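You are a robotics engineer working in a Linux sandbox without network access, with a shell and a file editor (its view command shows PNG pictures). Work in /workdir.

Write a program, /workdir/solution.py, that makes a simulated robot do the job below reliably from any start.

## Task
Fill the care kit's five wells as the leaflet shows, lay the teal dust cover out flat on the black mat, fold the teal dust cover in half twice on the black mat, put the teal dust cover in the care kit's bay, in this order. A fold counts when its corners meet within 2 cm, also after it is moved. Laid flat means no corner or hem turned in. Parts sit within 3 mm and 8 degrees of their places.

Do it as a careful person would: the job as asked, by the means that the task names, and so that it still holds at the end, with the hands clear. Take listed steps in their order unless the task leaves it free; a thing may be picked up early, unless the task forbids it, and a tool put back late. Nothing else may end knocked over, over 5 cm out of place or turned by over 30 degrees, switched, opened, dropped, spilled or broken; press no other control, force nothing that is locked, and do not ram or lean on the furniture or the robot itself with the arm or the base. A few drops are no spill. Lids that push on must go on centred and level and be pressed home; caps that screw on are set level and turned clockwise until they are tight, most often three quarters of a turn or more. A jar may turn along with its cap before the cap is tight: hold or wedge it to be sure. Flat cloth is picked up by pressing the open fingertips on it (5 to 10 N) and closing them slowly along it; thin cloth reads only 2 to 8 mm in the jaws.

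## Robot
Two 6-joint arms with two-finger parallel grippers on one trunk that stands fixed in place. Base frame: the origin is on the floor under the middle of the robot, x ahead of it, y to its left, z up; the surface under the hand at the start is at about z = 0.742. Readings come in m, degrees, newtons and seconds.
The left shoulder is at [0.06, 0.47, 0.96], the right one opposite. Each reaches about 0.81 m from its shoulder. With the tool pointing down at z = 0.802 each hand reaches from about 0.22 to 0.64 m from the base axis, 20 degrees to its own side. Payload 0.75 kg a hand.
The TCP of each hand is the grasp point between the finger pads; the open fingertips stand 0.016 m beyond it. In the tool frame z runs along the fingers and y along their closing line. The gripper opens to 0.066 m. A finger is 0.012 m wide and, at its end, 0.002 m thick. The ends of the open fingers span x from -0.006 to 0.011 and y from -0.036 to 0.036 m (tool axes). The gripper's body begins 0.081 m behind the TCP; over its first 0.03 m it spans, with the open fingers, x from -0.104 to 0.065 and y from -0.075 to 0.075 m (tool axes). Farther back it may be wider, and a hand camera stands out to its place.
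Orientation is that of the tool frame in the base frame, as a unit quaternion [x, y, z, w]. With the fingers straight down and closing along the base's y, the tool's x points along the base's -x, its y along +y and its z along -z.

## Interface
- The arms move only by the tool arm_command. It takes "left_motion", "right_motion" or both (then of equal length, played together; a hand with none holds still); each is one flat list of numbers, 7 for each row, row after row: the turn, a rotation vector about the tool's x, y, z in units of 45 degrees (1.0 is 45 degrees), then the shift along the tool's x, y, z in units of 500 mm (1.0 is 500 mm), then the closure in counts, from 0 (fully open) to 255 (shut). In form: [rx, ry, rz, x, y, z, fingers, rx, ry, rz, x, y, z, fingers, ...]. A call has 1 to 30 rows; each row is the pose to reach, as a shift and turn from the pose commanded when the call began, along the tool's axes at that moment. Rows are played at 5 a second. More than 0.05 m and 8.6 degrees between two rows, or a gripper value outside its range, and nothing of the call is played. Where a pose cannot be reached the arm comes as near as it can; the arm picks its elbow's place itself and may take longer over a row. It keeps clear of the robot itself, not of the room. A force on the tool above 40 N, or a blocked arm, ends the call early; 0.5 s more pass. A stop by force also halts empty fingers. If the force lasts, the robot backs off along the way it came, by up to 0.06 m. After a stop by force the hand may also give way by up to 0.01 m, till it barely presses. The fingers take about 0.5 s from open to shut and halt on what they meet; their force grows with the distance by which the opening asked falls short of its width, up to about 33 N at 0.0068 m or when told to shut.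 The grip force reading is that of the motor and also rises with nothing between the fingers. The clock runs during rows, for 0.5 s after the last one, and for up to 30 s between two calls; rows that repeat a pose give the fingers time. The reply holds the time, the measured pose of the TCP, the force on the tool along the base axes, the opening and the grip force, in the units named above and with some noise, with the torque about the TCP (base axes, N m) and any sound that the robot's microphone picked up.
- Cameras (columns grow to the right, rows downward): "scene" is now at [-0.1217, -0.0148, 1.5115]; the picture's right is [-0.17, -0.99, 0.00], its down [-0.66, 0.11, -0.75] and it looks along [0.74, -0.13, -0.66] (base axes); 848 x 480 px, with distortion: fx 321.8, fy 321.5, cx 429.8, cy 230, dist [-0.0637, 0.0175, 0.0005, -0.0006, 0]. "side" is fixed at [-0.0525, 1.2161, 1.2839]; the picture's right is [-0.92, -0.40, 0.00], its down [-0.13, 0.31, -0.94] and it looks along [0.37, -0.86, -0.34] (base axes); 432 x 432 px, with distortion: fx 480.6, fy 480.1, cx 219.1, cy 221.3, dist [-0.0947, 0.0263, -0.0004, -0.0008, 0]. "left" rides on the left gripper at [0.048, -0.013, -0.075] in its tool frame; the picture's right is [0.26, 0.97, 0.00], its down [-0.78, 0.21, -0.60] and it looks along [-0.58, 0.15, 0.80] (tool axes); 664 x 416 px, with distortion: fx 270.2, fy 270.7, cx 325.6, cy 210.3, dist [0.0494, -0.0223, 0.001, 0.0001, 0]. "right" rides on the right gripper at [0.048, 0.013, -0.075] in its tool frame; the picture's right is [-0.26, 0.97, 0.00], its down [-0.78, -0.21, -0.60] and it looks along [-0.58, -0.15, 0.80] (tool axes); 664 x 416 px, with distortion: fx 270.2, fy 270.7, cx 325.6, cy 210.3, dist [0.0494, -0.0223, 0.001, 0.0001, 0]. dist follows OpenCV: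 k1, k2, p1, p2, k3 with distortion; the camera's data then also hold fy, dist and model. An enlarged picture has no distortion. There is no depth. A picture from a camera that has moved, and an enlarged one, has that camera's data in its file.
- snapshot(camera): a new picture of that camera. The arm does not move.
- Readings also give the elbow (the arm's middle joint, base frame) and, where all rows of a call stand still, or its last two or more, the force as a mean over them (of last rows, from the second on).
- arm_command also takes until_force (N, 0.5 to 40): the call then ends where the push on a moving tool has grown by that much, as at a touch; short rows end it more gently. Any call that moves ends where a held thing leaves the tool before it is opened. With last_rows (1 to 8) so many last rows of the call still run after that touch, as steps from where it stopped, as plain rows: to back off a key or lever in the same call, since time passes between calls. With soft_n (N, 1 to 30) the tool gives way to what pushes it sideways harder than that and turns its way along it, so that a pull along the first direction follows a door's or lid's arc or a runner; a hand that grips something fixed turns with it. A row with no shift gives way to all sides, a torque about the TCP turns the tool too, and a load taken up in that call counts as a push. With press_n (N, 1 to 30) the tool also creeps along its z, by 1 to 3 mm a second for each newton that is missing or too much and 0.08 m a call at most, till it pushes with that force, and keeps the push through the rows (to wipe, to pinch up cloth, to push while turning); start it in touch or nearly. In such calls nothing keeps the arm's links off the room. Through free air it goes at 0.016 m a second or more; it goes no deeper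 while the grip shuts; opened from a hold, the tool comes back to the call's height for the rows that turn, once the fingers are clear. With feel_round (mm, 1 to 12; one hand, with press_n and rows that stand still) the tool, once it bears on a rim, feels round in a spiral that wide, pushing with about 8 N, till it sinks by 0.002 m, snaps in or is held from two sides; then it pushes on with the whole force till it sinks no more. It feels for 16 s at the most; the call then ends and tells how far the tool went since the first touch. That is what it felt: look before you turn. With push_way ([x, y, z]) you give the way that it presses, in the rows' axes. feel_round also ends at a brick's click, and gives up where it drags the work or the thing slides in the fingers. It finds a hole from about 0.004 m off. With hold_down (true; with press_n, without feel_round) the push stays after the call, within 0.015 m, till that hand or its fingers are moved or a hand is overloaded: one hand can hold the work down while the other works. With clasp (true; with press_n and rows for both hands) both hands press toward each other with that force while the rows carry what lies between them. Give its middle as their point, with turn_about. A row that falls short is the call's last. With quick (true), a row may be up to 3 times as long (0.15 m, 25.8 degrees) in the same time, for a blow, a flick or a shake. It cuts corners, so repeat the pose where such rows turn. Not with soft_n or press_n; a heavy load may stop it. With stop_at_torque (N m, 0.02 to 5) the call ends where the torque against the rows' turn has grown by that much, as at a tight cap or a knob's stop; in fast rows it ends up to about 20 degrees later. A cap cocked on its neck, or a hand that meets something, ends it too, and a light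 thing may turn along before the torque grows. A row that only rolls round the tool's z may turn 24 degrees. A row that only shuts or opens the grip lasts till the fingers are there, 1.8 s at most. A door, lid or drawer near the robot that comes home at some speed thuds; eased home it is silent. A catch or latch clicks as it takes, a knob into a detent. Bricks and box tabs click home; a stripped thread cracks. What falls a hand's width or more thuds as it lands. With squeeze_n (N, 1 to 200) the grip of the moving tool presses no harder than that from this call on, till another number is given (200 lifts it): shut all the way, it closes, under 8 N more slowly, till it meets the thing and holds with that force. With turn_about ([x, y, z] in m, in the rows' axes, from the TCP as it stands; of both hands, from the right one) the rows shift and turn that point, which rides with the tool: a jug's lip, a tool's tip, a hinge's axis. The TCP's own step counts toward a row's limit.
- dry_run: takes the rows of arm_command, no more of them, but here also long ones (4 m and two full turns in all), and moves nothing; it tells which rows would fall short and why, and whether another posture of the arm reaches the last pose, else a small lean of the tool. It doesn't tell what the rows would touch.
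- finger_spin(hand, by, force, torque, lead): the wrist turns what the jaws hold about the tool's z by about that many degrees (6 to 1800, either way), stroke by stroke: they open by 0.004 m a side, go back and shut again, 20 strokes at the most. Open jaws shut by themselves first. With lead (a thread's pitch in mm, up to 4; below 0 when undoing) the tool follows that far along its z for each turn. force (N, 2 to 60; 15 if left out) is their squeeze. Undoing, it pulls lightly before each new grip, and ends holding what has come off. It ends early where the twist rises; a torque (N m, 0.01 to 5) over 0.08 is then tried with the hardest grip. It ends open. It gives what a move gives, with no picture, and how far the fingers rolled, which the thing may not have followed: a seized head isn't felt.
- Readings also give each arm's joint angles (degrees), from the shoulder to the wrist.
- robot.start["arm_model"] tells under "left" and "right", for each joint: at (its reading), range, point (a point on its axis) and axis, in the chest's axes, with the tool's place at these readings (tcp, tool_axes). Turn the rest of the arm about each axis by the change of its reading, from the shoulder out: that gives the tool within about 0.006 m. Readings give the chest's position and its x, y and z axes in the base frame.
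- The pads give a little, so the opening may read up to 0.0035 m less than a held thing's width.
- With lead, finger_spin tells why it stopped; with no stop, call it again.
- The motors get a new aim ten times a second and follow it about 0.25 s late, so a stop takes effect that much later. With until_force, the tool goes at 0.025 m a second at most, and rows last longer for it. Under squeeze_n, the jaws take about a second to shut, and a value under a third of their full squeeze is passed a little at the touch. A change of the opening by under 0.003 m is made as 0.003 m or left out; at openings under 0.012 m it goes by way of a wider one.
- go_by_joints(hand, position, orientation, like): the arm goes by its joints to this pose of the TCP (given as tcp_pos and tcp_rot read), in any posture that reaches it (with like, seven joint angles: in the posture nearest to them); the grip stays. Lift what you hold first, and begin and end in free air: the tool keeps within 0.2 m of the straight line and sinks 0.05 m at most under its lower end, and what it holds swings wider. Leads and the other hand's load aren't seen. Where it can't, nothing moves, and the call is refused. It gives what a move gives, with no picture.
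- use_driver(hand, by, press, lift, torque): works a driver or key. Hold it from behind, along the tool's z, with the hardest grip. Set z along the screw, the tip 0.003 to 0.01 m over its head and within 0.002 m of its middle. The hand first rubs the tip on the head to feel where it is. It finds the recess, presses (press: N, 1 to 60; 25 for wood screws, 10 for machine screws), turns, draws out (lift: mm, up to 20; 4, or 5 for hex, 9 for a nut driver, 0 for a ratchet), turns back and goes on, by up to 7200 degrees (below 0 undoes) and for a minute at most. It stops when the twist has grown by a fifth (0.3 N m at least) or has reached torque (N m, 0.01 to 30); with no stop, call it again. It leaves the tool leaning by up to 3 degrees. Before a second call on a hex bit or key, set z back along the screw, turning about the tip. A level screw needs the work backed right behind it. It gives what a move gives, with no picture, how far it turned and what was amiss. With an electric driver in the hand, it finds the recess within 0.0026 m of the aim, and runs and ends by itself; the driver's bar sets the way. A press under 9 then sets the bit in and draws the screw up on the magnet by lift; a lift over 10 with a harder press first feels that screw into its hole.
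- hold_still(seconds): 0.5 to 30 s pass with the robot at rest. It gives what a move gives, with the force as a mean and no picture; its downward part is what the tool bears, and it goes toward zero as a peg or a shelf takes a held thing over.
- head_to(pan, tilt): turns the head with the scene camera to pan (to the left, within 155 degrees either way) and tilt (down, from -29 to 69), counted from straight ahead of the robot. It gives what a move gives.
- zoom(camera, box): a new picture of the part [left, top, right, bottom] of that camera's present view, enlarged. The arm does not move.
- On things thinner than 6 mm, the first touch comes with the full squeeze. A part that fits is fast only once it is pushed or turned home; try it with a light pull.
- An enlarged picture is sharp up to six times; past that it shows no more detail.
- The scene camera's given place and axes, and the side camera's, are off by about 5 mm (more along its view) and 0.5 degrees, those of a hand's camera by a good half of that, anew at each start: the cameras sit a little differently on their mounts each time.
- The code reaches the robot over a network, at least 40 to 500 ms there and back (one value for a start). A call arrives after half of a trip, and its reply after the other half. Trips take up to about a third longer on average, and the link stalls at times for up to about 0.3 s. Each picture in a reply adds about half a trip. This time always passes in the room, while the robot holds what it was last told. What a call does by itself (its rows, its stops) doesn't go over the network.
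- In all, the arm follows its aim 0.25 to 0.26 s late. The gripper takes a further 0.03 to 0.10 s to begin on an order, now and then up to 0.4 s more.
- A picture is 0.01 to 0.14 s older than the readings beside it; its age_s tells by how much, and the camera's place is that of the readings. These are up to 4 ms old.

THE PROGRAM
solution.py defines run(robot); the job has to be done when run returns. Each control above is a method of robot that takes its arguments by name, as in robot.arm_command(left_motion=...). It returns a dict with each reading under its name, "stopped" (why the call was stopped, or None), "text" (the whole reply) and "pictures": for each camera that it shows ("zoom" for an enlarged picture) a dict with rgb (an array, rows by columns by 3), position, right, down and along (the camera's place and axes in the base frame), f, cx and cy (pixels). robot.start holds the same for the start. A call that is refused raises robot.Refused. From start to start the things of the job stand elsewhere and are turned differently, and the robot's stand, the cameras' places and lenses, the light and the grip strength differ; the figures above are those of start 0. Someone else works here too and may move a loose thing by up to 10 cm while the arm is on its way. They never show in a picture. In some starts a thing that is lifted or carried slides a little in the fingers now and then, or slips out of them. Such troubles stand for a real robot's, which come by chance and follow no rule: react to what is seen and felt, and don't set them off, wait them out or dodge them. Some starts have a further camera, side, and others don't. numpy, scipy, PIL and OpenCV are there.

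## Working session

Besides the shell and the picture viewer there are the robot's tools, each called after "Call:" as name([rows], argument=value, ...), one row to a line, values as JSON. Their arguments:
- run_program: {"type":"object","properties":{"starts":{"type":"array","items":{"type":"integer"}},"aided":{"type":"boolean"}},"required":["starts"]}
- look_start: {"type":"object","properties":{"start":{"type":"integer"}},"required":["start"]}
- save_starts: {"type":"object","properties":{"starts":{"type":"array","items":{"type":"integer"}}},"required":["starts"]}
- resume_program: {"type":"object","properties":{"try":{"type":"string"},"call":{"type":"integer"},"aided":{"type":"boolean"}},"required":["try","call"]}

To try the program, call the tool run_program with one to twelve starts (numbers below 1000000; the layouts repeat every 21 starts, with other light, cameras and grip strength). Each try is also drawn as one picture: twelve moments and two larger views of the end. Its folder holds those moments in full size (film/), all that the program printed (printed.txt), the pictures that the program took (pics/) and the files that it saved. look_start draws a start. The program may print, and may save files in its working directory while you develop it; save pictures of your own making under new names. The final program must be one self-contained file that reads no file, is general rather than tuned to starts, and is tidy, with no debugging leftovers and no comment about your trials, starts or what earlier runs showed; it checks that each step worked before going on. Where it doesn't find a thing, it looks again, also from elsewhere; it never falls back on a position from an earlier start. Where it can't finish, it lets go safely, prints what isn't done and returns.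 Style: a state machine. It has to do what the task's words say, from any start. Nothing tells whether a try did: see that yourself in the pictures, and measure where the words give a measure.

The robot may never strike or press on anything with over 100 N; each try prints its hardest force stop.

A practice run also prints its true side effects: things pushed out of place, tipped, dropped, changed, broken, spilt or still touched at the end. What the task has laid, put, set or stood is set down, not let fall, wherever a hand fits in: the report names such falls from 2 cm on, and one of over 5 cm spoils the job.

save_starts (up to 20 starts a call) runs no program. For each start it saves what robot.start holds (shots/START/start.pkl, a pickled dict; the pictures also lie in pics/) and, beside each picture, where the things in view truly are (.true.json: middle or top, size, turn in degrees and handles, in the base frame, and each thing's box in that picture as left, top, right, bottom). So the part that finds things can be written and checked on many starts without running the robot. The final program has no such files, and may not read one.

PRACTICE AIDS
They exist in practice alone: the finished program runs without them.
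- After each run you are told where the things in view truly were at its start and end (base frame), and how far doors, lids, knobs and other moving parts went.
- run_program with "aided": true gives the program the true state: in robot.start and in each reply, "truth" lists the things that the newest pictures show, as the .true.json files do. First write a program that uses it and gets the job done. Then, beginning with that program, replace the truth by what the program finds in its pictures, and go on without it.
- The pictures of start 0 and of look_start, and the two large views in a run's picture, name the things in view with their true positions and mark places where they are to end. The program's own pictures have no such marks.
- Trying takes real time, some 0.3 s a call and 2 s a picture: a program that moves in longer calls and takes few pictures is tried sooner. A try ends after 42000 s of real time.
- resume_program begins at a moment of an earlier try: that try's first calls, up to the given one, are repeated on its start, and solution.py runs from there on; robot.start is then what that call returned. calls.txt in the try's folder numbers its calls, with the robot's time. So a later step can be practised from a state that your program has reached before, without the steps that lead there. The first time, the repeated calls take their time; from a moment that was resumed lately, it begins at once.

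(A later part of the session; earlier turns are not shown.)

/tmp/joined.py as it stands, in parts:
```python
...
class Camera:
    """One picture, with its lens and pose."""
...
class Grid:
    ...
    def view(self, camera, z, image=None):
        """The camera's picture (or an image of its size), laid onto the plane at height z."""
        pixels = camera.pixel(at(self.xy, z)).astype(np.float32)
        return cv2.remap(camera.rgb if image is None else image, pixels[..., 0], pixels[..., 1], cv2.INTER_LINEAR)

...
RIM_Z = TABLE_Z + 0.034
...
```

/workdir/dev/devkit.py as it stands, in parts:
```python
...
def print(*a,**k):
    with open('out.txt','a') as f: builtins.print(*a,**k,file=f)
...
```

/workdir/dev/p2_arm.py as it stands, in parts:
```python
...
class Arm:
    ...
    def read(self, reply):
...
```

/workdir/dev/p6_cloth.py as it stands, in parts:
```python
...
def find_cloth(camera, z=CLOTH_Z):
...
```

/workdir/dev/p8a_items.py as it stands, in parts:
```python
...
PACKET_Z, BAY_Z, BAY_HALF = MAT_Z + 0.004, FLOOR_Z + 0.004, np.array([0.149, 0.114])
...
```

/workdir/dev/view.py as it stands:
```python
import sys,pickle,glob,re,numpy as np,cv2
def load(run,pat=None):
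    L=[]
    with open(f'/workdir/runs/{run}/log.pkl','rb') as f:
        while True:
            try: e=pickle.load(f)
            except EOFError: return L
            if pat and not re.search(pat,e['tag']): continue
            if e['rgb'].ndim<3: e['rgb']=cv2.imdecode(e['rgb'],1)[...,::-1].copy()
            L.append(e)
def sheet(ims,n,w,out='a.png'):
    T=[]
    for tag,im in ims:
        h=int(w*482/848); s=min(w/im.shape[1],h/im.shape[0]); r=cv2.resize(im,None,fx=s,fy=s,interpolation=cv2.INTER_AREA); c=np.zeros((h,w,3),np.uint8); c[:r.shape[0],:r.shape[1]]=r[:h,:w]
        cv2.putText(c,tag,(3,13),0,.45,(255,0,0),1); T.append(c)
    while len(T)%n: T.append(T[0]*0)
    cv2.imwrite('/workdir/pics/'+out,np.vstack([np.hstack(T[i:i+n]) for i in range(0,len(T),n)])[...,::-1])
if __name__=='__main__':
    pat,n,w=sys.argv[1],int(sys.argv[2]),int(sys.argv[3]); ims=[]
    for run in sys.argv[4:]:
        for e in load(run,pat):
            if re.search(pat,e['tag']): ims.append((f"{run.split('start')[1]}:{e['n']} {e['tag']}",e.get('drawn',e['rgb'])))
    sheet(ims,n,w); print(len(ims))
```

View /workdir/pics/a.png

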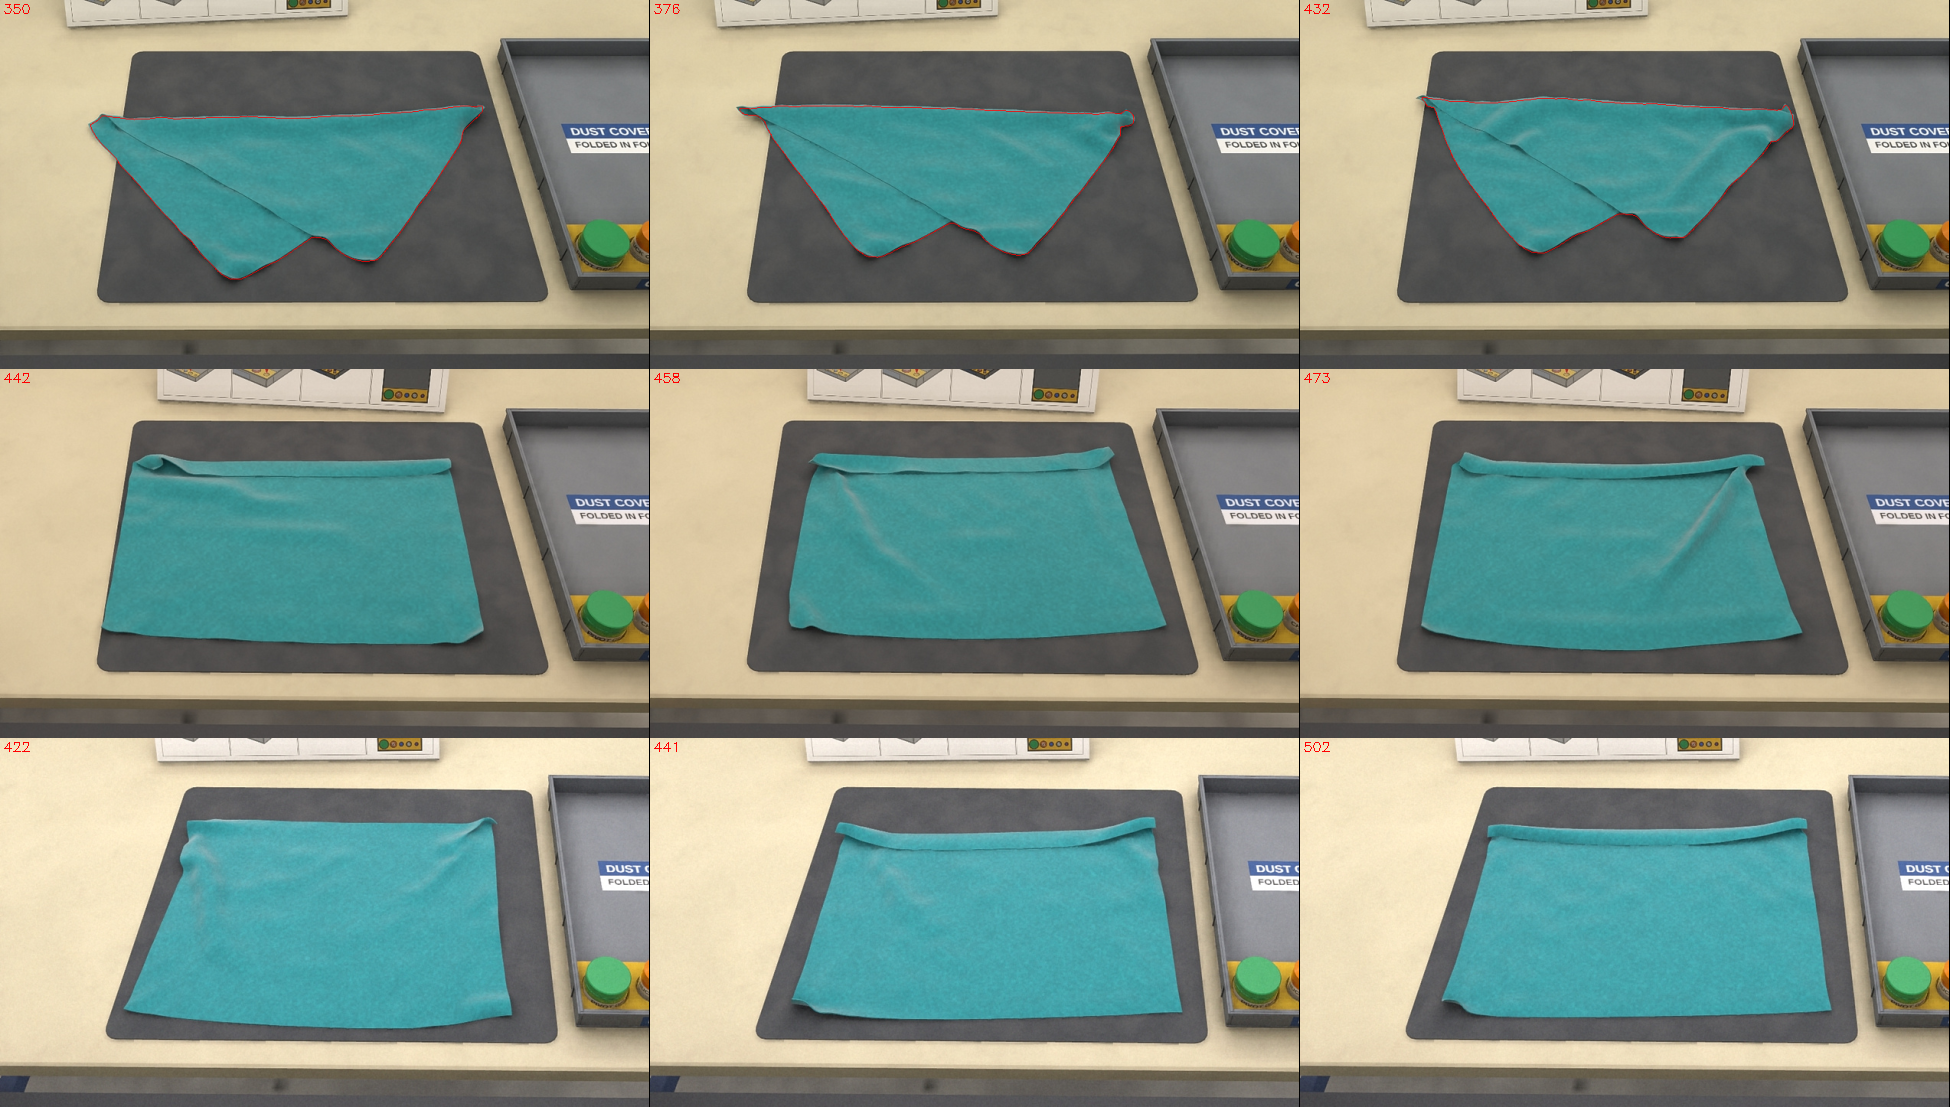

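```bash
cd /workdir/dev && python3 view.py '^bay' 4 480 $(cd ../runs; ls -d 138_*); python3 - <<'E'
import glob,re,numpy as np
R=[]
for d in glob.glob('/workdir/runs/1[0-9][0-9]_*/out.txt'):
    cur=None; st=None
    for l in open(d):
        m=re.match(r'F (strip|undrawn) +out (\[.*?\]) along (\[.*?\])',l)
        if m:
            if m[1]=='strip': st=abs(np.array(eval(m[3])))
            else: un=abs(np.array(eval(m[3])))
        m=re.match(r'F ridge2 +ridge-wise (\[.*?\]) cross (\[.*?\]) z (\[.*?\]) (\[.*?\])',l)
        if m and st is not None:
            try: cur=[eval(m[4])[1],eval(m[4])[0],d[14:-8],(st-un).tolist(),(un-abs(np.array(eval(m[2])))).tolist(),None]; R.append(cur)
            except NameError: pass
        m=re.match(r'F draped .*GAP (\d+) plan (\d+)',l)
        if m and cur: cur[-1]=int(m[2]); cur=None
for r in sorted(R,key=lambda r:r[0]):
    if r[0]<2.8 and int(r[2][:3])>=118: print(*r)
A=[r for r in R if r[0]>=2.8 and int(r[2][:3])>=118]; print(len(A),np.mean([r[3] for r in A],0),np.mean([r[4] for r in A],0))
E
```

```text
8
0.0 1.9 137_start27 [6, 1, 2, 1] [3, 0, 6, 1] None
0.0 1.9 137_start21 [3, 0, 6, 0] [4, 1, 4, 1] None
0.0 2.0 136_start2 [4, 1, 5, 2] [6, 3, 6, 3] None
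0.0 2.2 137_start22 [2, 0, 3, 1] [5, 0, 7, 7] None
0.0 2.0 137_start38 [7, 0, 5, 1] [2, 0, 7, 5] None
0.0 2.0 137_start38 [5, 1, 4, 0] [9, 9, 10, 9] None
0.0 2.9 121_start1 [4, -1, 2, 1] [5, 2, 5, 3] None
1.4 2.2 119_start1 [24, 1, 33, 0] [2, 0, 7, 7] 260
1.5 2.8 120_start8 [28, 3, 24, 3] [5, 5, 4, 2] 113
1.7 2.2 120_start1 [21, 6, 28, 0] [4, -2, 4, 3] 212
1.9 2.2 120_start1 [18, 2, 8, 1] [2, 3, 5, 3] 179
1.9 2.2 119_start8 [17, 2, 22, 0] [9, 2, 9, 5] 122
2.0 1.9 120_start6 [17, -1, 12, 1] [3, 3, 7, 7] 117
2.0 1.9 123_start6 [5, 8, 22, 1] [3, -1, 4, 1] None
2.1 1.9 138_start6 [15, 13, 15, 16] [4, 3, 5, 6] None
2.1 1.9 120_start0 [16, 11, 25, 22] [7, 3, 5, 5] 25
2.1 2.4 122_start18 [17, 16, 11, 12] [6, 7, 9, 6] 26
2.2 2.2 122_start17 [23, 22, 20, 8] [3, 5, 4, 3] 47
2.2 2.9 138_start9 [14, 10, 21, 18] [7, 6, 4, 4] None
2.3 1.8 123_start13 [16, 14, 10, 13] [5, 6, 3, 4] None
2.4 2.4 136_start18 [25, 11, 16, 16] [6, 5, 7, 6] 22
2.6 1.9 138_start1 [16, 11, 16, 18] [10, 6, 5, 5] 30
2.6 2.1 121_start13 [14, 15, 12, 13] [6, 6, 5, 5] 15
2.7 2.0 120_start10 [14, 15, 12, 14] [6, 5, 3, 4] 15
2.7 2.0 119_start10 [14, 15, 23, 31] [5, 2, 5, 3] 27
2.7 2.3 134_start0 [14, 13, 13, 15] [9, 7, 6, 5] 12
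2.7 2.0 121_start10 [15, 16, 11, 13] [5, 5, 6, 7] 37
2.7 1.9 121_start4 [9, 18, 12, 13] [4, 3, 4, 3] 38
89 [15.96629213 16.57303371 15.43820225 15.52808989] [5.88764045 5.03370787 6.05617978 5.49438202]
```

View /workdir/pics/a.png

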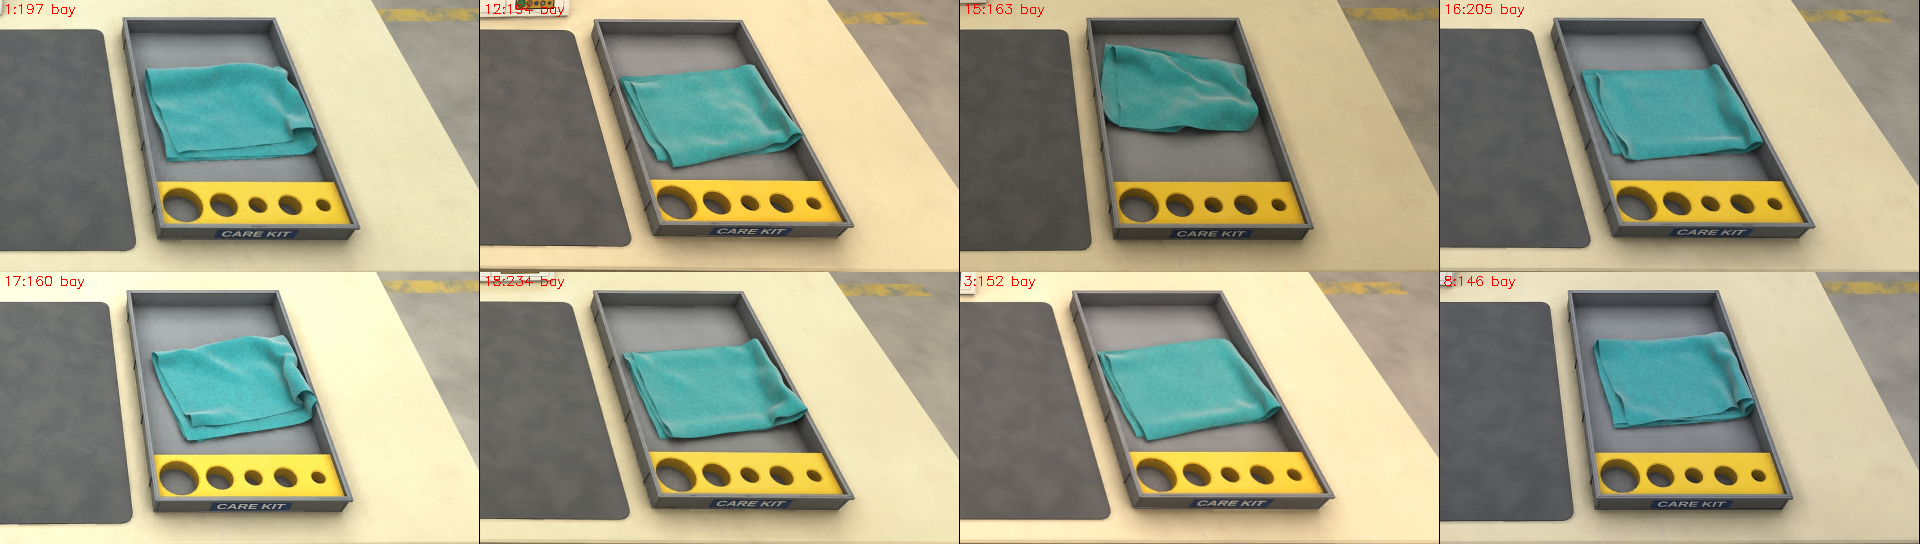

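```bash
cd /workdir/dev && sed -n '/STATE take_spine/,$p' ../runs/138_start15/out.txt | grep -v "^SEE\|rect" | cut -c1-170;  sed -n '/STATE take_spine/,$p' ../runs/136_start6/out.txt | grep -v "^SEE\|rect" | cut -c1-170; sed -n '/STATE stow/,$p' ../runs/138_start8/out.txt | grep -v "^SEE\|rect" | cut -c1-170; cat > fz.py <<'E'
import sys,glob,re,numpy as np
R=[]
for d in [d for r in sys.argv[1:] for d in glob.glob('/workdir/runs/%s_*/out.txt'%r)]:
    s=int(d.split('start')[1].split('/')[0]); cp=s%21 in(0,1,6,8,9,13,15,17,19); o=[0,1,3,2] if cp else [2,3,1,0]; cur=None
    for l in open(d):
        m=re.match(r' +flat\? \S+ \[(.*?)\] \[(.*?)\]',l)
        if m: bl=(np.array(m[2].split(),float)*1e3).round().astype(int)[[0,1,3,2]][o]
        m=re.match(r'F flat z (\[.*?\])',l)
        if m: cur=dict(n=d[14:-8].replace('start',''),c='+-'[not cp],z=np.array(eval(m[1]))[o],bl=bl); R.append(cur)
        m=re.match(r'F (mat|bay) +(\[\[.*?\]\]) GAP (\d+) plan (\d+)',l)
        if m and cur: cur[m[1]]='%s/%s z%s'%(m[3],m[4],np.array(eval(m[2]))[o][:,2])
for r in sorted(R,key=lambda r:r['z'].max()):
    if 'mat' in r: print(*r.values())
E
python3 fz.py 134 136 137 138
```

```text
== STATE take_spine 126 t 329 21:55:58
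F draped   [[-2, 7, 9], [0, -7, 8], [3, 1, 1], [-1, -1, 5]] GAP 13 plan 13 top 23 
   swerve 0.16580081050236117 0.17999999999999985
   handover 20 52.37963994074914 34
F spine    w 6.2 tip [-10, 8, 13]
F handed   [[0, 6, 9], [0, -6, 8], [1, 1, 1], [-1, 0, 6]] GAP 12 plan 12 top 24 
== STATE check_fold 146 t 368 21:59:31
F mat      [[0, 6, 9], [0, -6, 8], [1, 1, 1], [-1, 0, 6]] GAP 12 plan 12 top 18 
F seen 13
== STATE stow 149 t 374 21:59:36
  kit [ 0.3368 -0.2743] 0.09 [1. 1. 1. 1. 1. 1. 1.] true bay [0.515, -0.275, 0.744]
F spine    w 3.1 tip [-6, 3, 6]
F regripped [[22, -4, 12], [-7, -3, 9], [-6, 4, 1], [-8, 3, 7]] GAP 31 plan 31 top 25 
   swerve 0.09040366186005144 0.18999999999999986
F laid     [[18, -19, 10], [-6, -6, 32], [-6, 27, 8], [-6, -2, 25]] GAP 52 plan 52 top 34 from bay [-30, 110]
== STATE check_stowed 161 t 406 22:01:13
BAY open 0.25 top 0.775 [[0.482, -0.163, 0.773], [0.469, -0.186, 0.751], [0.515, -0.163, 0.75], [0.485, -0.163, 0.767]] sides [0.034 0.051 0.034 0.007] diag [0.04  0.032]
G bay       n163 t410 top 0.775 rel [[-6, 6, 31], [-19, -17, 9], [27, 6, 8], [-3, 6, 25]] max 51 plan 51 sides [34 51 34  7] w [20.0, 19.5]
F bay      [[17, -19, 9], [-6, -6, 31], [-6, 27, 8], [-6, -3, 25]] GAP 51 plan 51 top 33 from bay [-29, 107]
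  kit [ 0.3373 -0.2766] -0.1 [1. 1. 1. 1. 1. 1. 1.] true bay [0.516, -0.278, 0.744]
F seen 25
   within True [-0.033  0.109]
== END unfold 168 416.1
== STATE take_spine 135 t 347 20:21:32
F draped   [[-2, -8, 4], [-5, -4, 1], [6, 6, 1], [1, 6, 2]] GAP 16 plan 16 top 26 
   swerve 0.2245493602694637 0.08999999999999989
   handover 20 52.563689933740676 34
F spine    w 4.4 tip [-9, 9, 14]
F handed   [[2, -9, 2], [-5, -4, 1], [3, 7, 1], [0, 7, 2]] GAP 16 plan 16 top 29 
== STATE check_fold 155 t 384 20:24:32
F mat      [[2, -9, 3], [-5, -4, 1], [3, 6, 1], [-1, 7, 2]] GAP 17 plan 17 top 28 
F seen 11
== STATE stow 158 t 390 20:24:37
  kit [ 0.3207 -0.2855] -0.31 [0.97 1.   1.   1.   1.   1.   1.  ] true bay [0.515, -0.275, 0.744]
F spine    w 3.4 tip [-4, 1, 7]
F regripped [[17, -21, 3], [-7, 0, 1], [-3, 10, 1], [-7, 11, 2]] GAP 40 plan 40 top 32 
   swerve 0.2646168339661017 0.06999999999999992
F laid     [[44, -36, 3], [-16, 5, 3], [-12, 15, 3], [-16, 15, 4]] GAP 80 plan 80 top 46 from bay [-89, 86]
== STATE check_stowed 169 t 422 20:25:54
BAY open 0.28 top 0.785 [[0.443, -0.175, 0.746], [0.443, -0.179, 0.745], [0.392, -0.235, 0.745], [0.434, -0.175, 0.745]] sides [0.004 0.076 0.073 0.009] diag [0.079 0.01 
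G bay       n171 t425 top 0.785 rel [[15, 16, 4], [15, 12, 3], [-36, -44, 3], [6, 16, 3]] max 79 plan 79 sides [ 4 76 73  9] w [20.2, 20.1]
F bay      [[44, -36, 3], [-16, 6, 3], [-12, 15, 3], [-16, 15, 4]] GAP 79 plan 79 top 43 from bay [-88, 86]
  kit [ 0.3214 -0.2867] -0.64 [1. 1. 1. 1. 1. 1. 1.] true bay [0.516, -0.277, 0.744]
F seen 61
   within False [-0.082  0.103]
== END unfold 176 430.5
== STATE stow 132 t 337 21:59:09
  kit [ 0.3355 -0.2757] 0.21 [1. 1. 1. 1. 1. 1. 1.] true bay [0.515, -0.275, 0.744]
F spine    w 5.3 tip [-3, 3, 10]
F regripped [[14, -1, 7], [-5, 4, 5], [-3, -2, 1], [-6, -1, 3]] GAP 20 plan 20 top 31 
   swerve 0.260531462067604 0.18999999999999986
F laid     [[15, 0, 9], [-6, 3, 7], [-3, -1, 3], [-5, -2, 5]] GAP 21 plan 21 top 47 from bay [-96, 73]
== STATE check_stowed 144 t 366 22:01:00
BAY open 0.24 top 0.780 [[0.419, -0.201, 0.745], [0.419, -0.199, 0.747], [0.424, -0.198, 0.749], [0.421, -0.218, 0.751]] sides [0.003 0.005 0.02  0.018] diag [0.007 0.02 
G bay       n146 t369 top 0.780 rel [[-2, 3, 3], [-2, 5, 5], [3, 6, 7], [0, -14, 9]] max 20 plan 20 sides [ 3  5 20 18] w [20.1, 19.8]
F bay      [[14, 0, 9], [-6, 3, 7], [-3, -2, 3], [-5, -2, 5]] GAP 20 plan 20 top 38 from bay [-96, 72]
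  kit [ 0.3362 -0.2775] -0.01 [1. 1. 1. 1. 1. 1. 1.] true bay [0.516, -0.278, 0.744]
F seen 21
   within False [-0.098  0.078]
== END unfold 151 375.0
134_0 + [1 1 2 1] [6 5 6 3] 13/12 z[7 7 4 2] 16/16 z[11 11  7  5]
137_27 + [1 4 1 5] [ 4 -2  4  2] 11/10 z[6 1 1 1] 20/19 z[8 7 3 3]
137_23 - [1 6 1 4] [ 3 -5  8  2] 11/9 z[8 7 1 1] 20/19 z[11 11  3  3]
137_34 + [2 1 6 1] [2 0 6 2] 17/16 z[ 9 10  2  1]
134_8 + [3 7 3 1] [ 6 -2 -2  3] 14/13 z[7 5 3 1] 39/39 z[7 8 3 3]
134_11 - [1 7 3 5] [ 4 -1  3  5] 9/7 z[9 7 1 1] 24/23 z[10  9  5  3]
137_34 + [2 7 1 1] [ 1 -2 -1  1] 13/12 z[7 7 1 1] 19/18 z[ 9 10  4  3]
137_22 + [1 7 1 1] [ 3 -4  5  2] 13/11 z[9 4 2 1]
137_32 - [8 4 4 1] [2 3 6 3] 16/12 z[18  5  3  4] 21/13 z[23  9  7  7]
138_1 + [1 2 8 1] [ 3  4 -1  2] 24/23 z[10  4  1  1] 19/18 z[10 10  3  3]
138_8 + [1 1 8 1] [ 3  4 -4  2] 9/9 z[6 4 3 1] 20/20 z[9 7 5 3]
134_11 - [1 6 9 1] [ 5  0 -5  2] 15/14 z[8 6 4 1] 23/22 z[ 9 10  8  3]
134_10 - [ 3  8 10  1] [ 2 -3  7  2] 10/9 z[11  6  3  1] 15/11 z[17 14  8  8]
136_6 + [ 1 10  9  1] [ 0 -3 -4  3] 17/17 z[3 1 2 1] 79/79 z[3 3 4 3]
138_17 + [ 3  3 10  1] [3 1 0 1] 28/27 z[10  8  5  1] 23/23 z[12 10  7  3]
134_1 + [ 1  3 11  1] [ 3  0 -2  2] 37/36 z[9 4 2 2]
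137_21 + [11  1  9  5] [6 0 4 2] 22/16 z[17  8  1  1]
138_16 - [11  3  6  6] [3 3 3 2] 23/13 z[20  8  6  1] 27/21 z[21 11 10  3]
134_5 - [12  1  4  6] [6 3 5 2] 21/13 z[18  9  1  1]
134_0 + [12  6 12  1] [ 4  0 -7  5] 16/13 z[15  3  3  1] 22/16 z[18  6  5  3]
137_32 - [12  5  1  2] [ 5 -3  5  5] 23/16 z[18  4  2  2] 44/41 z[20  9  4  6]
136_18 - [ 1  6 13  1] [ 2  3 -2  2] 27/26 z[6 7 3 1] 51/51 z[ 8 12 10  3]
137_25 - [ 1  7 13 10] [ 3 -3 -2  6] 13/11 z[9 8 2 1] 22/20 z[12 13  8  3]
137_25 - [ 1  8 13 13] [ 3 -1  0  7] 9/7 z[8 7 2 1] 17/14 z[12 13  8  3]
138_15 + [ 3  1 13  2] [ 2  8 -1  1] 12/12 z[9 8 6 1] 51/51 z[ 9 31 25  8]
134_15 + [ 1 12 14  1] [ 1  5 -2  3] 15/14 z[17  5  5  3] 19/18 z[13  7 12  9]
134_5 - [10  8 14  1] [10 -2 -1  4] 23/18 z[18  5  3  3]
136_16 - [ 3 14  1  1] [ 0 -3 -1  5] 15/15 z[12  3  1  1] 14/12 z[15  8  3  3]
137_23 - [ 6 14 10 11] [ 1 -4 -1  9] 17/13 z[15  4  1  1] 18/13 z[18  9  5  3]
134_4 - [13  5 15  1] [7 0 2 2] 21/11 z[21  6  2  1]
136_12 - [ 1 15  2  1] [ 2 -4 -4  1] 14/13 z[10  3  1  1] 17/16 z[16 10 10  8]
134_2 - [ 1  2 16  7] [ 1 -5  2  4] 17/15 z[9 7 5 1] 27/25 z[11 10 13  3]
134_3 - [ 5  6 16  1] [ 8  0 -2  2] 36/36 z[10  8  5  1]
134_6 + [ 1 16  6  1] [ 3 -7  2  1] 8/7 z[7 2 3 1] 35/35 z[8 5 4 3]
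138_12 - [ 1  2 16  1] [ 2  4 -1  2] 14/13 z[11 10  7  3] 20/19 z[14 17 13  8]
137_38 + [17  5  1  1] [ 6 -2  1  1] 23/10 z[23  7  3  1] 29/21 z[25 10  5  3]
138_18 - [ 2 17  1  1] [ 2 -1  3  5] 14/14 z[11  2  1  1] 16/11 z[17  8  5  4]
137_34 + [18 13 17  1] [10 -5  2  2] 26/20 z[23  6  1  3]
138_0 + [18  7  1  1] [ 8 -1  2  2] 50/47 z[19  5  1  1]
138_3 - [ 1  4 18  1] [4 7 1 2] 12/9 z[11 10  5  1] 18/14 z[14 15 12  3]
136_3 - [ 2 10 20  1] [  0   4 -12   2] 29/27 z[13 10  3  1] 33/31 z[16 14  8  4]
```

```bash
cd /workdir/dev; grep -h "within" ../runs/13[4-8]_*/out.txt | awk '{print $2}' | sort | uniq -c; cat > rr.py <<'E'
import sys,glob,re,numpy as np
for d in [d for r in sys.argv[1:] for d in sorted(glob.glob('/workdir/runs/%s_*'%r),key=lambda d:int(d.split('start')[1]))]:
    s=int(d.split('start')[1]); cp=s%21 in(0,1,6,8,9,13,15,17,19); o=[0,1,3,2] if cp else [2,3,1,0]; v=''; R={}; T={}
    for l in open(d+'/out.txt'):
        if l.startswith('F VARIANT'): v=l[10:].strip()
        if l.startswith('F spine'): w=l[11:].strip()
        m=re.match(r'F (handed|mat|regripped|bay) +(\[\[.*?\]\]) GAP (\d+) plan (\d+) top (\d+)(.*)',l)
        if m:
            R[m[1]]=np.array(eval(m[2]))[o]; T[m[1]]=m[5]; f=lambda a:' '.join('%3d'%x for x in a)
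            if m[1]=='handed': w0=w
            if m[1]=='bay' and 'mat' in R:
                a,b=R['regripped']-R['mat'],R['bay']-R['regripped']
                print('%s %2d%s %s top %s | %-22s | grip al %s ac %s | trail al %s ac %s | %s/%s'%(d[14:17],s,'-+'[cp],v[:12],T['mat'],w,f(a[:,0]),f(a[:,1]),f(b[:,0]),f(b[:,1]),m[3],m[4]))
E
python3 rr.py 134 136 137 138
```

```text
     24 False
      7 True
134  0+  top 19 | w 4.2 tip [-3, 2, 9]   | grip al   5  -1  -2  -1 ac  -1   1   0   0 | trail al   2   0  -1  -2 ac  -1   1   0   1 | 22/16
134  0+  top 21 | w 9.7 tip [-5, 3, 7]   | grip al   3  -2  -1  -1 ac  -2   1   0   0 | trail al   7  -2  -3  -2 ac  -4   2   3   0 | 16/16
134  2-  top 23 | w 12.5 tip [-12, -4, 6] | grip al   2   0  -1  -1 ac  -1  -1   1   1 | trail al   5   3   0  -8 ac  -6  -4   5   7 | 27/25
134  6+  top 23 | w 10.1 tip [-3, 1, 7]  | grip al   4  -1  -1  -2 ac   0   0   0  -1 | trail al   9  -2  -2  -6 ac -11  -5  -8  25 | 35/35
134  8+  top 20 | w 9.6 tip [-3, 1, 7]   | grip al   3  -1  -1  -2 ac   0   0   0   0 | trail al  11  -2  -3  -6 ac  -8  -3 -10  20 | 39/39
134 10-  top 16 | w 8.2 tip [-8, -1, 7]  | grip al   1   0   0  -1 ac   0  -1   1   1 | trail al   4   0  -1  -3 ac  -3  -7   3   6 | 15/11
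134 11-  top 16 | w 9.7 tip [-9, -2, 7]  | grip al   1   1  -1  -1 ac  -1   0   1   1 | trail al  11  -1  -2  -8 ac  -4  -5   3   6 | 23/22
134 11-  top 15 | w 9.5 tip [-9, -2, 7]  | grip al   1  -1   0   0 ac  -1   0   0   1 | trail al   8  -1  -2  -6 ac -10  -8   8   9 | 24/23
134 15+  top 22 | w 6.2 tip [-6, 4, 6]   | grip al   5  -2  -2  -1 ac   0   0   0   1 | trail al   5  -2   2  -6 ac  -1   3   0  -1 | 19/18
136  3- 0.015 -25 0. top 31 | w 11.3 tip [-8, -2, 6] | grip al   1   0   0   0 ac   0   0   0   0 | trail al   8   1  -2  -7 ac   0  -5   2   4 | 33/31
136  6+ 0.01 0 0.0 9 top 28 | w 3.4 tip [-4, 1, 7]   | grip al  15  -2  -6  -6 ac -12   4   4   4 | trail al  27  -9  -9  -9 ac -15   6   4   5 | 79/79
136 12- 0.03 -15 0.0 top 22 | w 11.4 tip [-10, -2, 6] | grip al   2   0   0  -1 ac  -1   0   0   0 | trail al   7   1  -1  -7 ac  -2  -5   3   4 | 17/16
136 16- 0.03 -15 0.0 top 25 | w 10.3 tip [-11, -1, 6] | grip al   5  -1  -2  -2 ac  -1   0   0   1 | trail al  -2   2   1   0 ac   2  -1  -3   1 | 14/12
136 18- 0 -25 0.003  top 31 | w 8.0 tip [-9, -2, 7]  | grip al  11  -4  -4  -3 ac   2  -1   0  -1 | trail al  14  -3  -5  -5 ac   2  -3   0   2 | 51/51
137 23-  top 16 | w 10.5 tip [-11, -3, 5] | grip al   0   0   0   0 ac   0   0   0   0 | trail al   7   0  -2  -5 ac  -6  -8   6   8 | 20/19
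137 23-  top 20 | w 10.8 tip [-11, -4, 5] | grip al   1   0   0   0 ac  -1   1   1   1 | trail al   6   1   0  -7 ac   1  -4  -1   3 | 18/13
137 25-  top 24 | w 3.2 tip [-14, 1, 5]  | grip al   3  -1  -1  -1 ac  -1  -1   1   1 | trail al   1  -1   0  -1 ac  -8  -7   6   9 | 22/20
137 25-  top 13 | w 10.5 tip [-10, -2, 6] | grip al   1   0   0   0 ac  -2   1   1   0 | trail al   6  -1  -1  -4 ac  -3  -6   3   5 | 17/14
137 27+  top 19 | w 3.2 tip [-12, 8, 6]  | grip al   6  -3  -2  -1 ac  -3   2   1   0 | trail al   0   0  -1   2 ac   1  -2  -1   1 | 20/19
137 32-  top 22 | w 11.3 tip [-10, -1, 6] | grip al   0   0   0   0 ac  -1   0   1   1 | trail al   5   1  -1  -6 ac  -3  -4   3   4 | 21/13
137 32-  top 33 | w 4.2 tip [-13, 0, 7]  | grip al   7   5  -4  -6 ac  -7  -6   5   6 | trail al   5   5  -4  -6 ac  -6  -6   5   8 | 44/41
137 34+  top 20 | w 10.5 tip [-9, 6, 5]  | grip al   3  -2  -1  -1 ac  -2   0   0   0 | trail al   1   0   0  -2 ac  -2   1   1   2 | 19/18
137 38+  top 23 | w 9.4 tip [-5, 3, 7]   | grip al   5  -2  -2  -2 ac  -1   0   0   1 | trail al   4  -1  -1  -1 ac  -2   2   0   0 | 29/21
138  1+ 0.004 0.002 top 34 | w 5.5 tip [-1, 0, 9]   | grip al   7  -2  -2  -2 ac  -5   1   2   2 | trail al   3  -1  -1  -2 ac  -6   1   1   4 | 19/18
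138  3- 0.002 0.004 top 19 | w 10.8 tip [-9, -2, 6] | grip al   1   0   0   0 ac  -1  -1   1   1 | trail al   5   0   0  -6 ac  -5  -5   2   7 | 18/14
138  8+ 0.008 0.002 top 21 | w 5.3 tip [-3, 3, 10]  | grip al  12  -5  -3  -4 ac  -5   2   2   1 | trail al   0  -1   1   0 ac   1  -1  -1   0 | 20/20
138 12- 0.002 0.002 top 21 | w 11.0 tip [-9, -2, 6] | grip al   0   0   0   0 ac   0   0   0   0 | trail al   5   0   0  -6 ac  -5  -8   5   8 | 20/19
138 15+ 0.004 0.004 top 18 | w 3.1 tip [-6, 3, 6]   | grip al  22  -7  -7  -7 ac -10   3   3   3 | trail al  -5   1   2   0 ac -15  -3  -6  23 | 51/51
138 16- 0.002 0.004 top 20 | w 10.5 tip [-10, -2, 5] | grip al   2  -1  -1   0 ac   0  -1   1   1 | trail al   7  -2  -1  -4 ac  -3  -5   4   3 | 27/21
138 17+ 0.008 0.002 top 22 | w 3.1 tip [-10, 6, 3]  | grip al   1   0   0  -1 ac  -1   0   0   1 | trail al   0   0  -2   2 ac  -2   0   0   3 | 23/23
138 18- 0.002 0.002 top 25 | w 3.8 tip [-9, -1, 6]  | grip al   4   0  -2  -2 ac  -2   0   0   1 | trail al   1   3   3  -8 ac  -2  -4   1   5 | 16/11
```

```bash
cd /workdir/dev && grep -n "RIM_Z\|FLOOR_Z =" p*.py | head -4; grep -n "def keep" -A10 devkit.py | cut -c1-220; cat > t14.py <<'E'
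exec(open('/workdir/dev/t12.py').read().split("if __name__")[0])
import view
for d in sorted(glob.glob('/workdir/runs/13[4678]_*')):
    if not os.path.exists(d+'/log.pkl'): continue
    L=view.load(d[14:],'^bay|^close')
    for e,c in zip(L[::2],L[1::2]):
        cam=Camera.__new__(Camera); cam.__dict__.update(e['cam']); cam.rgb=e['rgb']
        P=find_cloth(cam,RIM_Z).points-c['bay']
        print(d[14:],e['n'],(1e3*(P.max(0)-BAY_HALF)).round(),(1e3*(-P.min(0)-BAY_HALF)).round())
E
python3 t14.py 2>&1 | tail -40; cat mock52.py | cut -c1-200
```

```text
p5_items.py:19:FLOOR_Z = TABLE_Z + 0.004
p5_items.py:20:RIM_Z = TABLE_Z + 0.034
p5_items.py:160:        self.block = Block(self.place([0.1535, 0.0]), RIM_Z, half=(0.188, 0.12), turn=turn)
24:def keep(job,cam,tag,**kw):
25-    d=dict(cam.__dict__); d.update(tag=tag,n=job.rig.robot.n,truth=job.rig.robot.truth,poses={h:(*job.rig[h].pose,job.rig[h].opening) for h in HANDS},**kw)
26-    d['rgb']=cv2.imencode('.jpg',cam.rgb[...,::-1],[cv2.IMWRITE_JPEG_QUALITY,96,cv2.IMWRITE_JPEG_SAMPLING_FACTOR,cv2.IMWRITE_JPEG_SAMPLING_FACTOR_444])[1]
27-    with open('log.pkl','ab') as f: pickle.dump(d,f)
28-    return cam
29-def start_key(robot):
30-    s=robot.start['pictures']['scene']; return '%.1f_%.1f_%.1f'%(s['f'],s['cx'],s['cy'])
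31-def ckpt(job,**kw):
32-    rig=job.rig; spy=rig.robot; rig.robot=None; head=rig.head
33-    if head is not None: rig.head=copy.copy(head); rig.head.rgb=None
34-    with open('ckpt_%d.pkl'%spy.n,'wb') as f: pickle.dump(dict(key=np.r_[spy.t,spy.last['left_tcp_pos'],spy.last['right_tcp_pos']],n=spy.n,blob=dumps(job),kw=kw),f)
Traceback (most recent call last):
  File "/workdir/dev/t14.py", line 7, in <module>
    cam=Camera.__new__(Camera); cam.__dict__.update(e['cam']); cam.rgb=e['rgb']
                                                    ~^^^^^^^
KeyError: 'cam'
from mock47 import *
exec(sys.argv[2],G)
import builtins
G['finger_lead']=lambda *a:np.array([.0026]); G['hem_band']=lambda cam,near,out:(near,.008); B=itertools.cycle([0,.008,.008]); Job.see_bare=lambda s,*a:dict.fromkeys(HANDS,next(B)); G['FOUR_LAYERS']=0
G['hook']=lambda *a: a[:2] in(('note','handover'),('note','swerve')) and builtins.print('  ',a[1:])
for n in eval(sys.argv[1]):
    m,job,c=real(n); print('=====',n,c,job.mat.centre); x,y=job.mat.centre
    job.cloth=find_cloth(top_camera(rect(x-.165,x+.135,y-.215,y+.225),c)); state='fold_once'
    def see(tag):
        s=SIDE[job.far]
        if tag=='strip': t=G['CREASE_AT']*[1,s]; e=way(180+s*G['STRIP_TURN']); n=normal_of(e)*.22; e=e*.148
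        else: t=G['PACKET_FROM']+[abs(way(job.spine_way()))@[.22,.075],.04*way(job.spine_way())[1]]; e=way(job.spine_way()+180)*.215; n=way(job.spine_way()+90)*.075; print('  packet on mat',abs(job.ma
        return find_cloth(top_camera(np.array([t+n,t-n,t-n+e,t+n+e]),c))
    job.see_cloth=see
    while state:
        try:
            k0=len(m.trace); s0=state; state=getattr(job,state)(); print('  ',s0,report(m,job,k0)); len(sys.argv)>3 and s0==sys.argv[3] and print([round(1e3*between_hands(*[job.rig[h].true_chain(r[h])
        except Trouble as e: print('  ',s0,'TROUBLE',e); break
        except Exception: traceback.print_exc(limit=-4); break
```

```bash
cd /workdir/dev && sed -i "s/cam.__dict__.update(e\['cam'\])/cam.__dict__.update(e)/" t14.py && python3 t14.py 2>&1 | tail -40; for w in 15 25 33; do echo "### $w"; python3 mock52.py "[3,4,10]" "Job.see_corners=lambda *a:0; Job.check_stowed=lambda s:None; Job.spine_way=lambda s:-$w" | grep -v "^\[" | grep -v "fold_once\|bare_hem\|check_" | cut -c1-200; done
```

```text
134_start0 335 [-105.   -8.] [-14.  -1.]
134_start0 480 [-88.  -8.] [-48.  -7.]
134_start10 386 [-105.    4.] [-17. -13.]
134_start11 316 [-105.    4.] [-10. -10.]
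134_start11 469 [-103.    4.] [-18.  -7.]
134_start15 384 [-102.    3.] [-30.  -1.]
134_start2 344 [-100.    4.] [-10. -12.]
134_start6 389 [-97.  -3.] [-40.  -5.]
134_start8 338 [-93.  -2.] [-41.  -5.]
136_start12 176 [-95.  -2.] [-19.  -5.]
136_start16 184 [-105.   -3.] [3. 9.]
136_start18 163 [-103.    3.] [-10.   5.]
136_start3 156 [-102.   -2.] [-26.  -3.]
136_start6 171 [-83.  -2.] [-4.  5.]
137_start23 371 [-92.   0.] [-17.   1.]
137_start23 675 [-103.    1.] [-2.  6.]
137_start25 361 [-95.  -7.] [-18.  -4.]
137_start25 601 [-101.   -4.] [-14.   0.]
137_start27 368 [-92. -11.] [-27.   1.]
137_start32 394 [-90. -10.] [-17.   3.]
137_start32 603 [-99.   4.] [ 9. 14.]
137_start34 367 [-91. -21.] [-35.  -1.]
137_start38 394 [-88.  -8.] [-44.  -4.]
138_start1 197 [-97.  -7.] [-22.  -0.]
138_start12 194 [-97.  -1.] [-11.   2.]
138_start15 163 [-57.   1.] [-71. -11.]
138_start16 205 [-98.  -6.] [-23.  -3.]
138_start17 160 [-96. -15.] [-10.   6.]
138_start18 234 [-103.   -5.] [-13.   6.]
138_start3 152 [-105.    3.] [-9. -2.]
138_start8 146 [-92. -18.] [-30.   1.]
### 15
===== 3 -0.08 [ 0.4791 -0.0797]
   fold_twice t97 g23 b20 l str 0.584 q5 0.43 ln 38 r str 0.584 q5 1.03 ln 6
   leans [array([  6., -35.]), array([-0.,  0.])]
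   ('swerve', 2.2239383995078583, np.float64(0.23999999999999985))
   ('handover', 0, 74.97373708199163, 40)
   take_spine t131 g26 b18 l str 0.584 q5 0.97 ln 38 r str 0.572 q5 0.62 ln 40
  packet on mat [-0.0007 -0.0778]
   ('swerve', 3.2763481154209444, np.float64(0.23999999999999985))
   stow t165 g3 b100 l str 0.410 q5 1.55 ln 0 r str 0.579 q5 0.48 ln 40
===== 4 -0.08 [ 0.4824 -0.0839]
   fold_twice t96 g23 b20 l str 0.584 q5 0.42 ln 36 r str 0.582 q5 1.05 ln 6
   leans [array([  3., -33.]), array([-0.,  0.])]
   ('swerve', 2.2244512521796196, np.float64(0.23999999999999985))
   ('handover', 0, 254.9553817657184, -28)
   take_spine t126 g35 b23 l str 0.583 q5 1.02 ln 36 r str 0.575 q5 0.82 ln 29
  packet on mat [ 0.0026 -0.0734]
   ('swerve', 3.27676831865881, np.float64(0.23999999999999985))
   stow t157 g10 b100 l str 0.409 q5 1.55 ln 0 r str 0.578 q5 0.63 ln 29
===== 10 -0.08 [ 0.4805 -0.0739]
   fold_twice t97 g23 b20 l str 0.582 q5 0.43 ln 38 r str 0.579 q5 1.06 ln 6
   leans [array([  6., -35.]), array([-0.,  0.])]
   ('swerve', 2.223388880555831, np.float64(0.23999999999999985))
   ('handover', 0, 74.98404634979971, 40)
   take_spine t131 g26 b18 l str 0.582 q5 0.96 ln 38 r str 0.573 q5 0.66 ln 40
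  packet on mat [ 0.0006 -0.0822]
   ('swerve', 3.275836096425394, np.float64(0.23999999999999985))
   stow t165 g2 b100 l str 0.409 q5 1.55 ln 0 r str 0.577 q5 0.52 ln 40
### 25
===== 3 -0.08 [ 0.4791 -0.0797]
   fold_twice t98 g23 b18 l str 0.584 q5 0.46 ln 46 r str 0.581 q5 1.03 ln 6
   leans [array([ 16., -37.]), array([-0.,  0.])]
   ('swerve', 2.033206096306003, np.float64(0.23999999999999985))
   ('handover', 0, 64.9643833750971, 40)
   take_spine t133 g15 b22 l str 0.585 q5 0.88 ln 47 r str 0.562 q5 0.45 ln 40
  packet on mat [-0.0003 -0.0536]
   ('swerve', 3.3284019576001924, np.float64(0.23999999999999985))
   stow t165 g8 b100 l str 0.410 q5 1.55 ln 0 r str 0.579 q5 0.29 ln 40
===== 4 -0.08 [ 0.4824 -0.0839]
   fold_twice t97 g23 b18 l str 0.584 q5 0.46 ln 43 r str 0.583 q5 1.05 ln 6
   leans [array([ 13., -36.]), array([-0.,  0.])]
   ('swerve', 2.032967714232143, np.float64(0.23999999999999985))
   ('handover', 0, 64.971874618691, 40)
   take_spine t133 g23 b19 l str 0.585 q5 0.92 ln 43 r str 0.565 q5 0.47 ln 40
  packet on mat [ 0.0029 -0.0492]
   ('swerve', 3.3282147910351227, np.float64(0.23999999999999985))
   stow t164 g8 b100 l str 0.409 q5 1.55 ln 0 r str 0.574 q5 0.31 ln 40
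===== 10 -0.08 [ 0.4805 -0.0739]
   fold_twice t97 g15 b18 l str 0.582 q5 0.47 ln 46 r str 0.582 q5 1.06 ln 6
   leans [array([ 16., -37.]), array([-0., -0.])]
   ('swerve', 2.03264960004185, np.float64(0.23999999999999985))
   ('handover', 0, 64.97861690857715, 40)
   take_spine t133 g15 b22 l str 0.587 q5 0.87 ln 46 r str 0.562 q5 0.49 ln 40
  packet on mat [ 0.0006 -0.0582]
   ('swerve', 3.327917733112997, np.float64(0.23999999999999985))
   stow t164 g8 b100 l str 0.409 q5 1.55 ln 0 r str 0.574 q5 0.33 ln 40
### 33
===== 3 -0.08 [ 0.4791 -0.0797]
   fold_twice t100 g-3 b8 l str 0.583 q5 0.54 ln 51 r str 0.584 q5 1.03 ln 10
   leans [array([ 25., -37.]), array([-0., -0.])]
   ('swerve', 2.219884829689221, np.float64(0.23999999999999985))
   ('handover', 0, 56.986870715429745, 40)
   take_spine t135 g-3 b23 l str 0.584 q5 0.82 ln 51 r str 0.551 q5 0.32 ln 40
  packet on mat [ 0.0001 -0.0373]
   ('swerve', 3.711987057004137, np.float64(0.23999999999999985))
   stow t166 g12 b100 l str 0.410 q5 1.55 ln 0 r str 0.571 q5 0.18 ln 40
===== 4 -0.08 [ 0.4824 -0.0839]
   fold_twice t98 g12 b8 l str 0.585 q5 0.54 ln 46 r str 0.584 q5 1.05 ln 12
   leans [array([ 20., -36.]), array([ 0., -0.])]
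   ('swerve', 2.2186909186098376, np.float64(0.23999999999999985))
   ('handover', 0, 57.02203294607955, 40)
   take_spine t134 g12 b22 l str 0.585 q5 0.91 ln 47 r str 0.570 q5 0.33 ln 41
  packet on mat [ 0.0032 -0.0329]
   ('swerve', 3.711023591691287, np.float64(0.23999999999999985))
   stow t165 g12 b100 l str 0.409 q5 1.55 ln 0 r str 0.572 q5 0.20 ln 40
===== 10 -0.08 [ 0.4805 -0.0739]
   fold_twice t99 g16 b8 l str 0.583 q5 0.54 ln 50 r str 0.584 q5 1.06 ln 10
   leans [array([ 24., -37.]), array([-0., -0.])]
   ('swerve', 2.219943488968511, np.float64(0.23999999999999985))
   ('handover', 0, 56.983757799475654, 40)
   take_spine t135 g1 b20 l str 0.586 q5 0.84 ln 50 r str 0.552 q5 0.35 ln 40
  packet on mat [ 0.0008 -0.0421]
   ('swerve', 3.7120204359380296, np.float64(0.23999999999999985))
   stow t166 g12 b100 l str 0.409 q5 1.55 ln 0 r str 0.573 q5 0.22 ln 40
```

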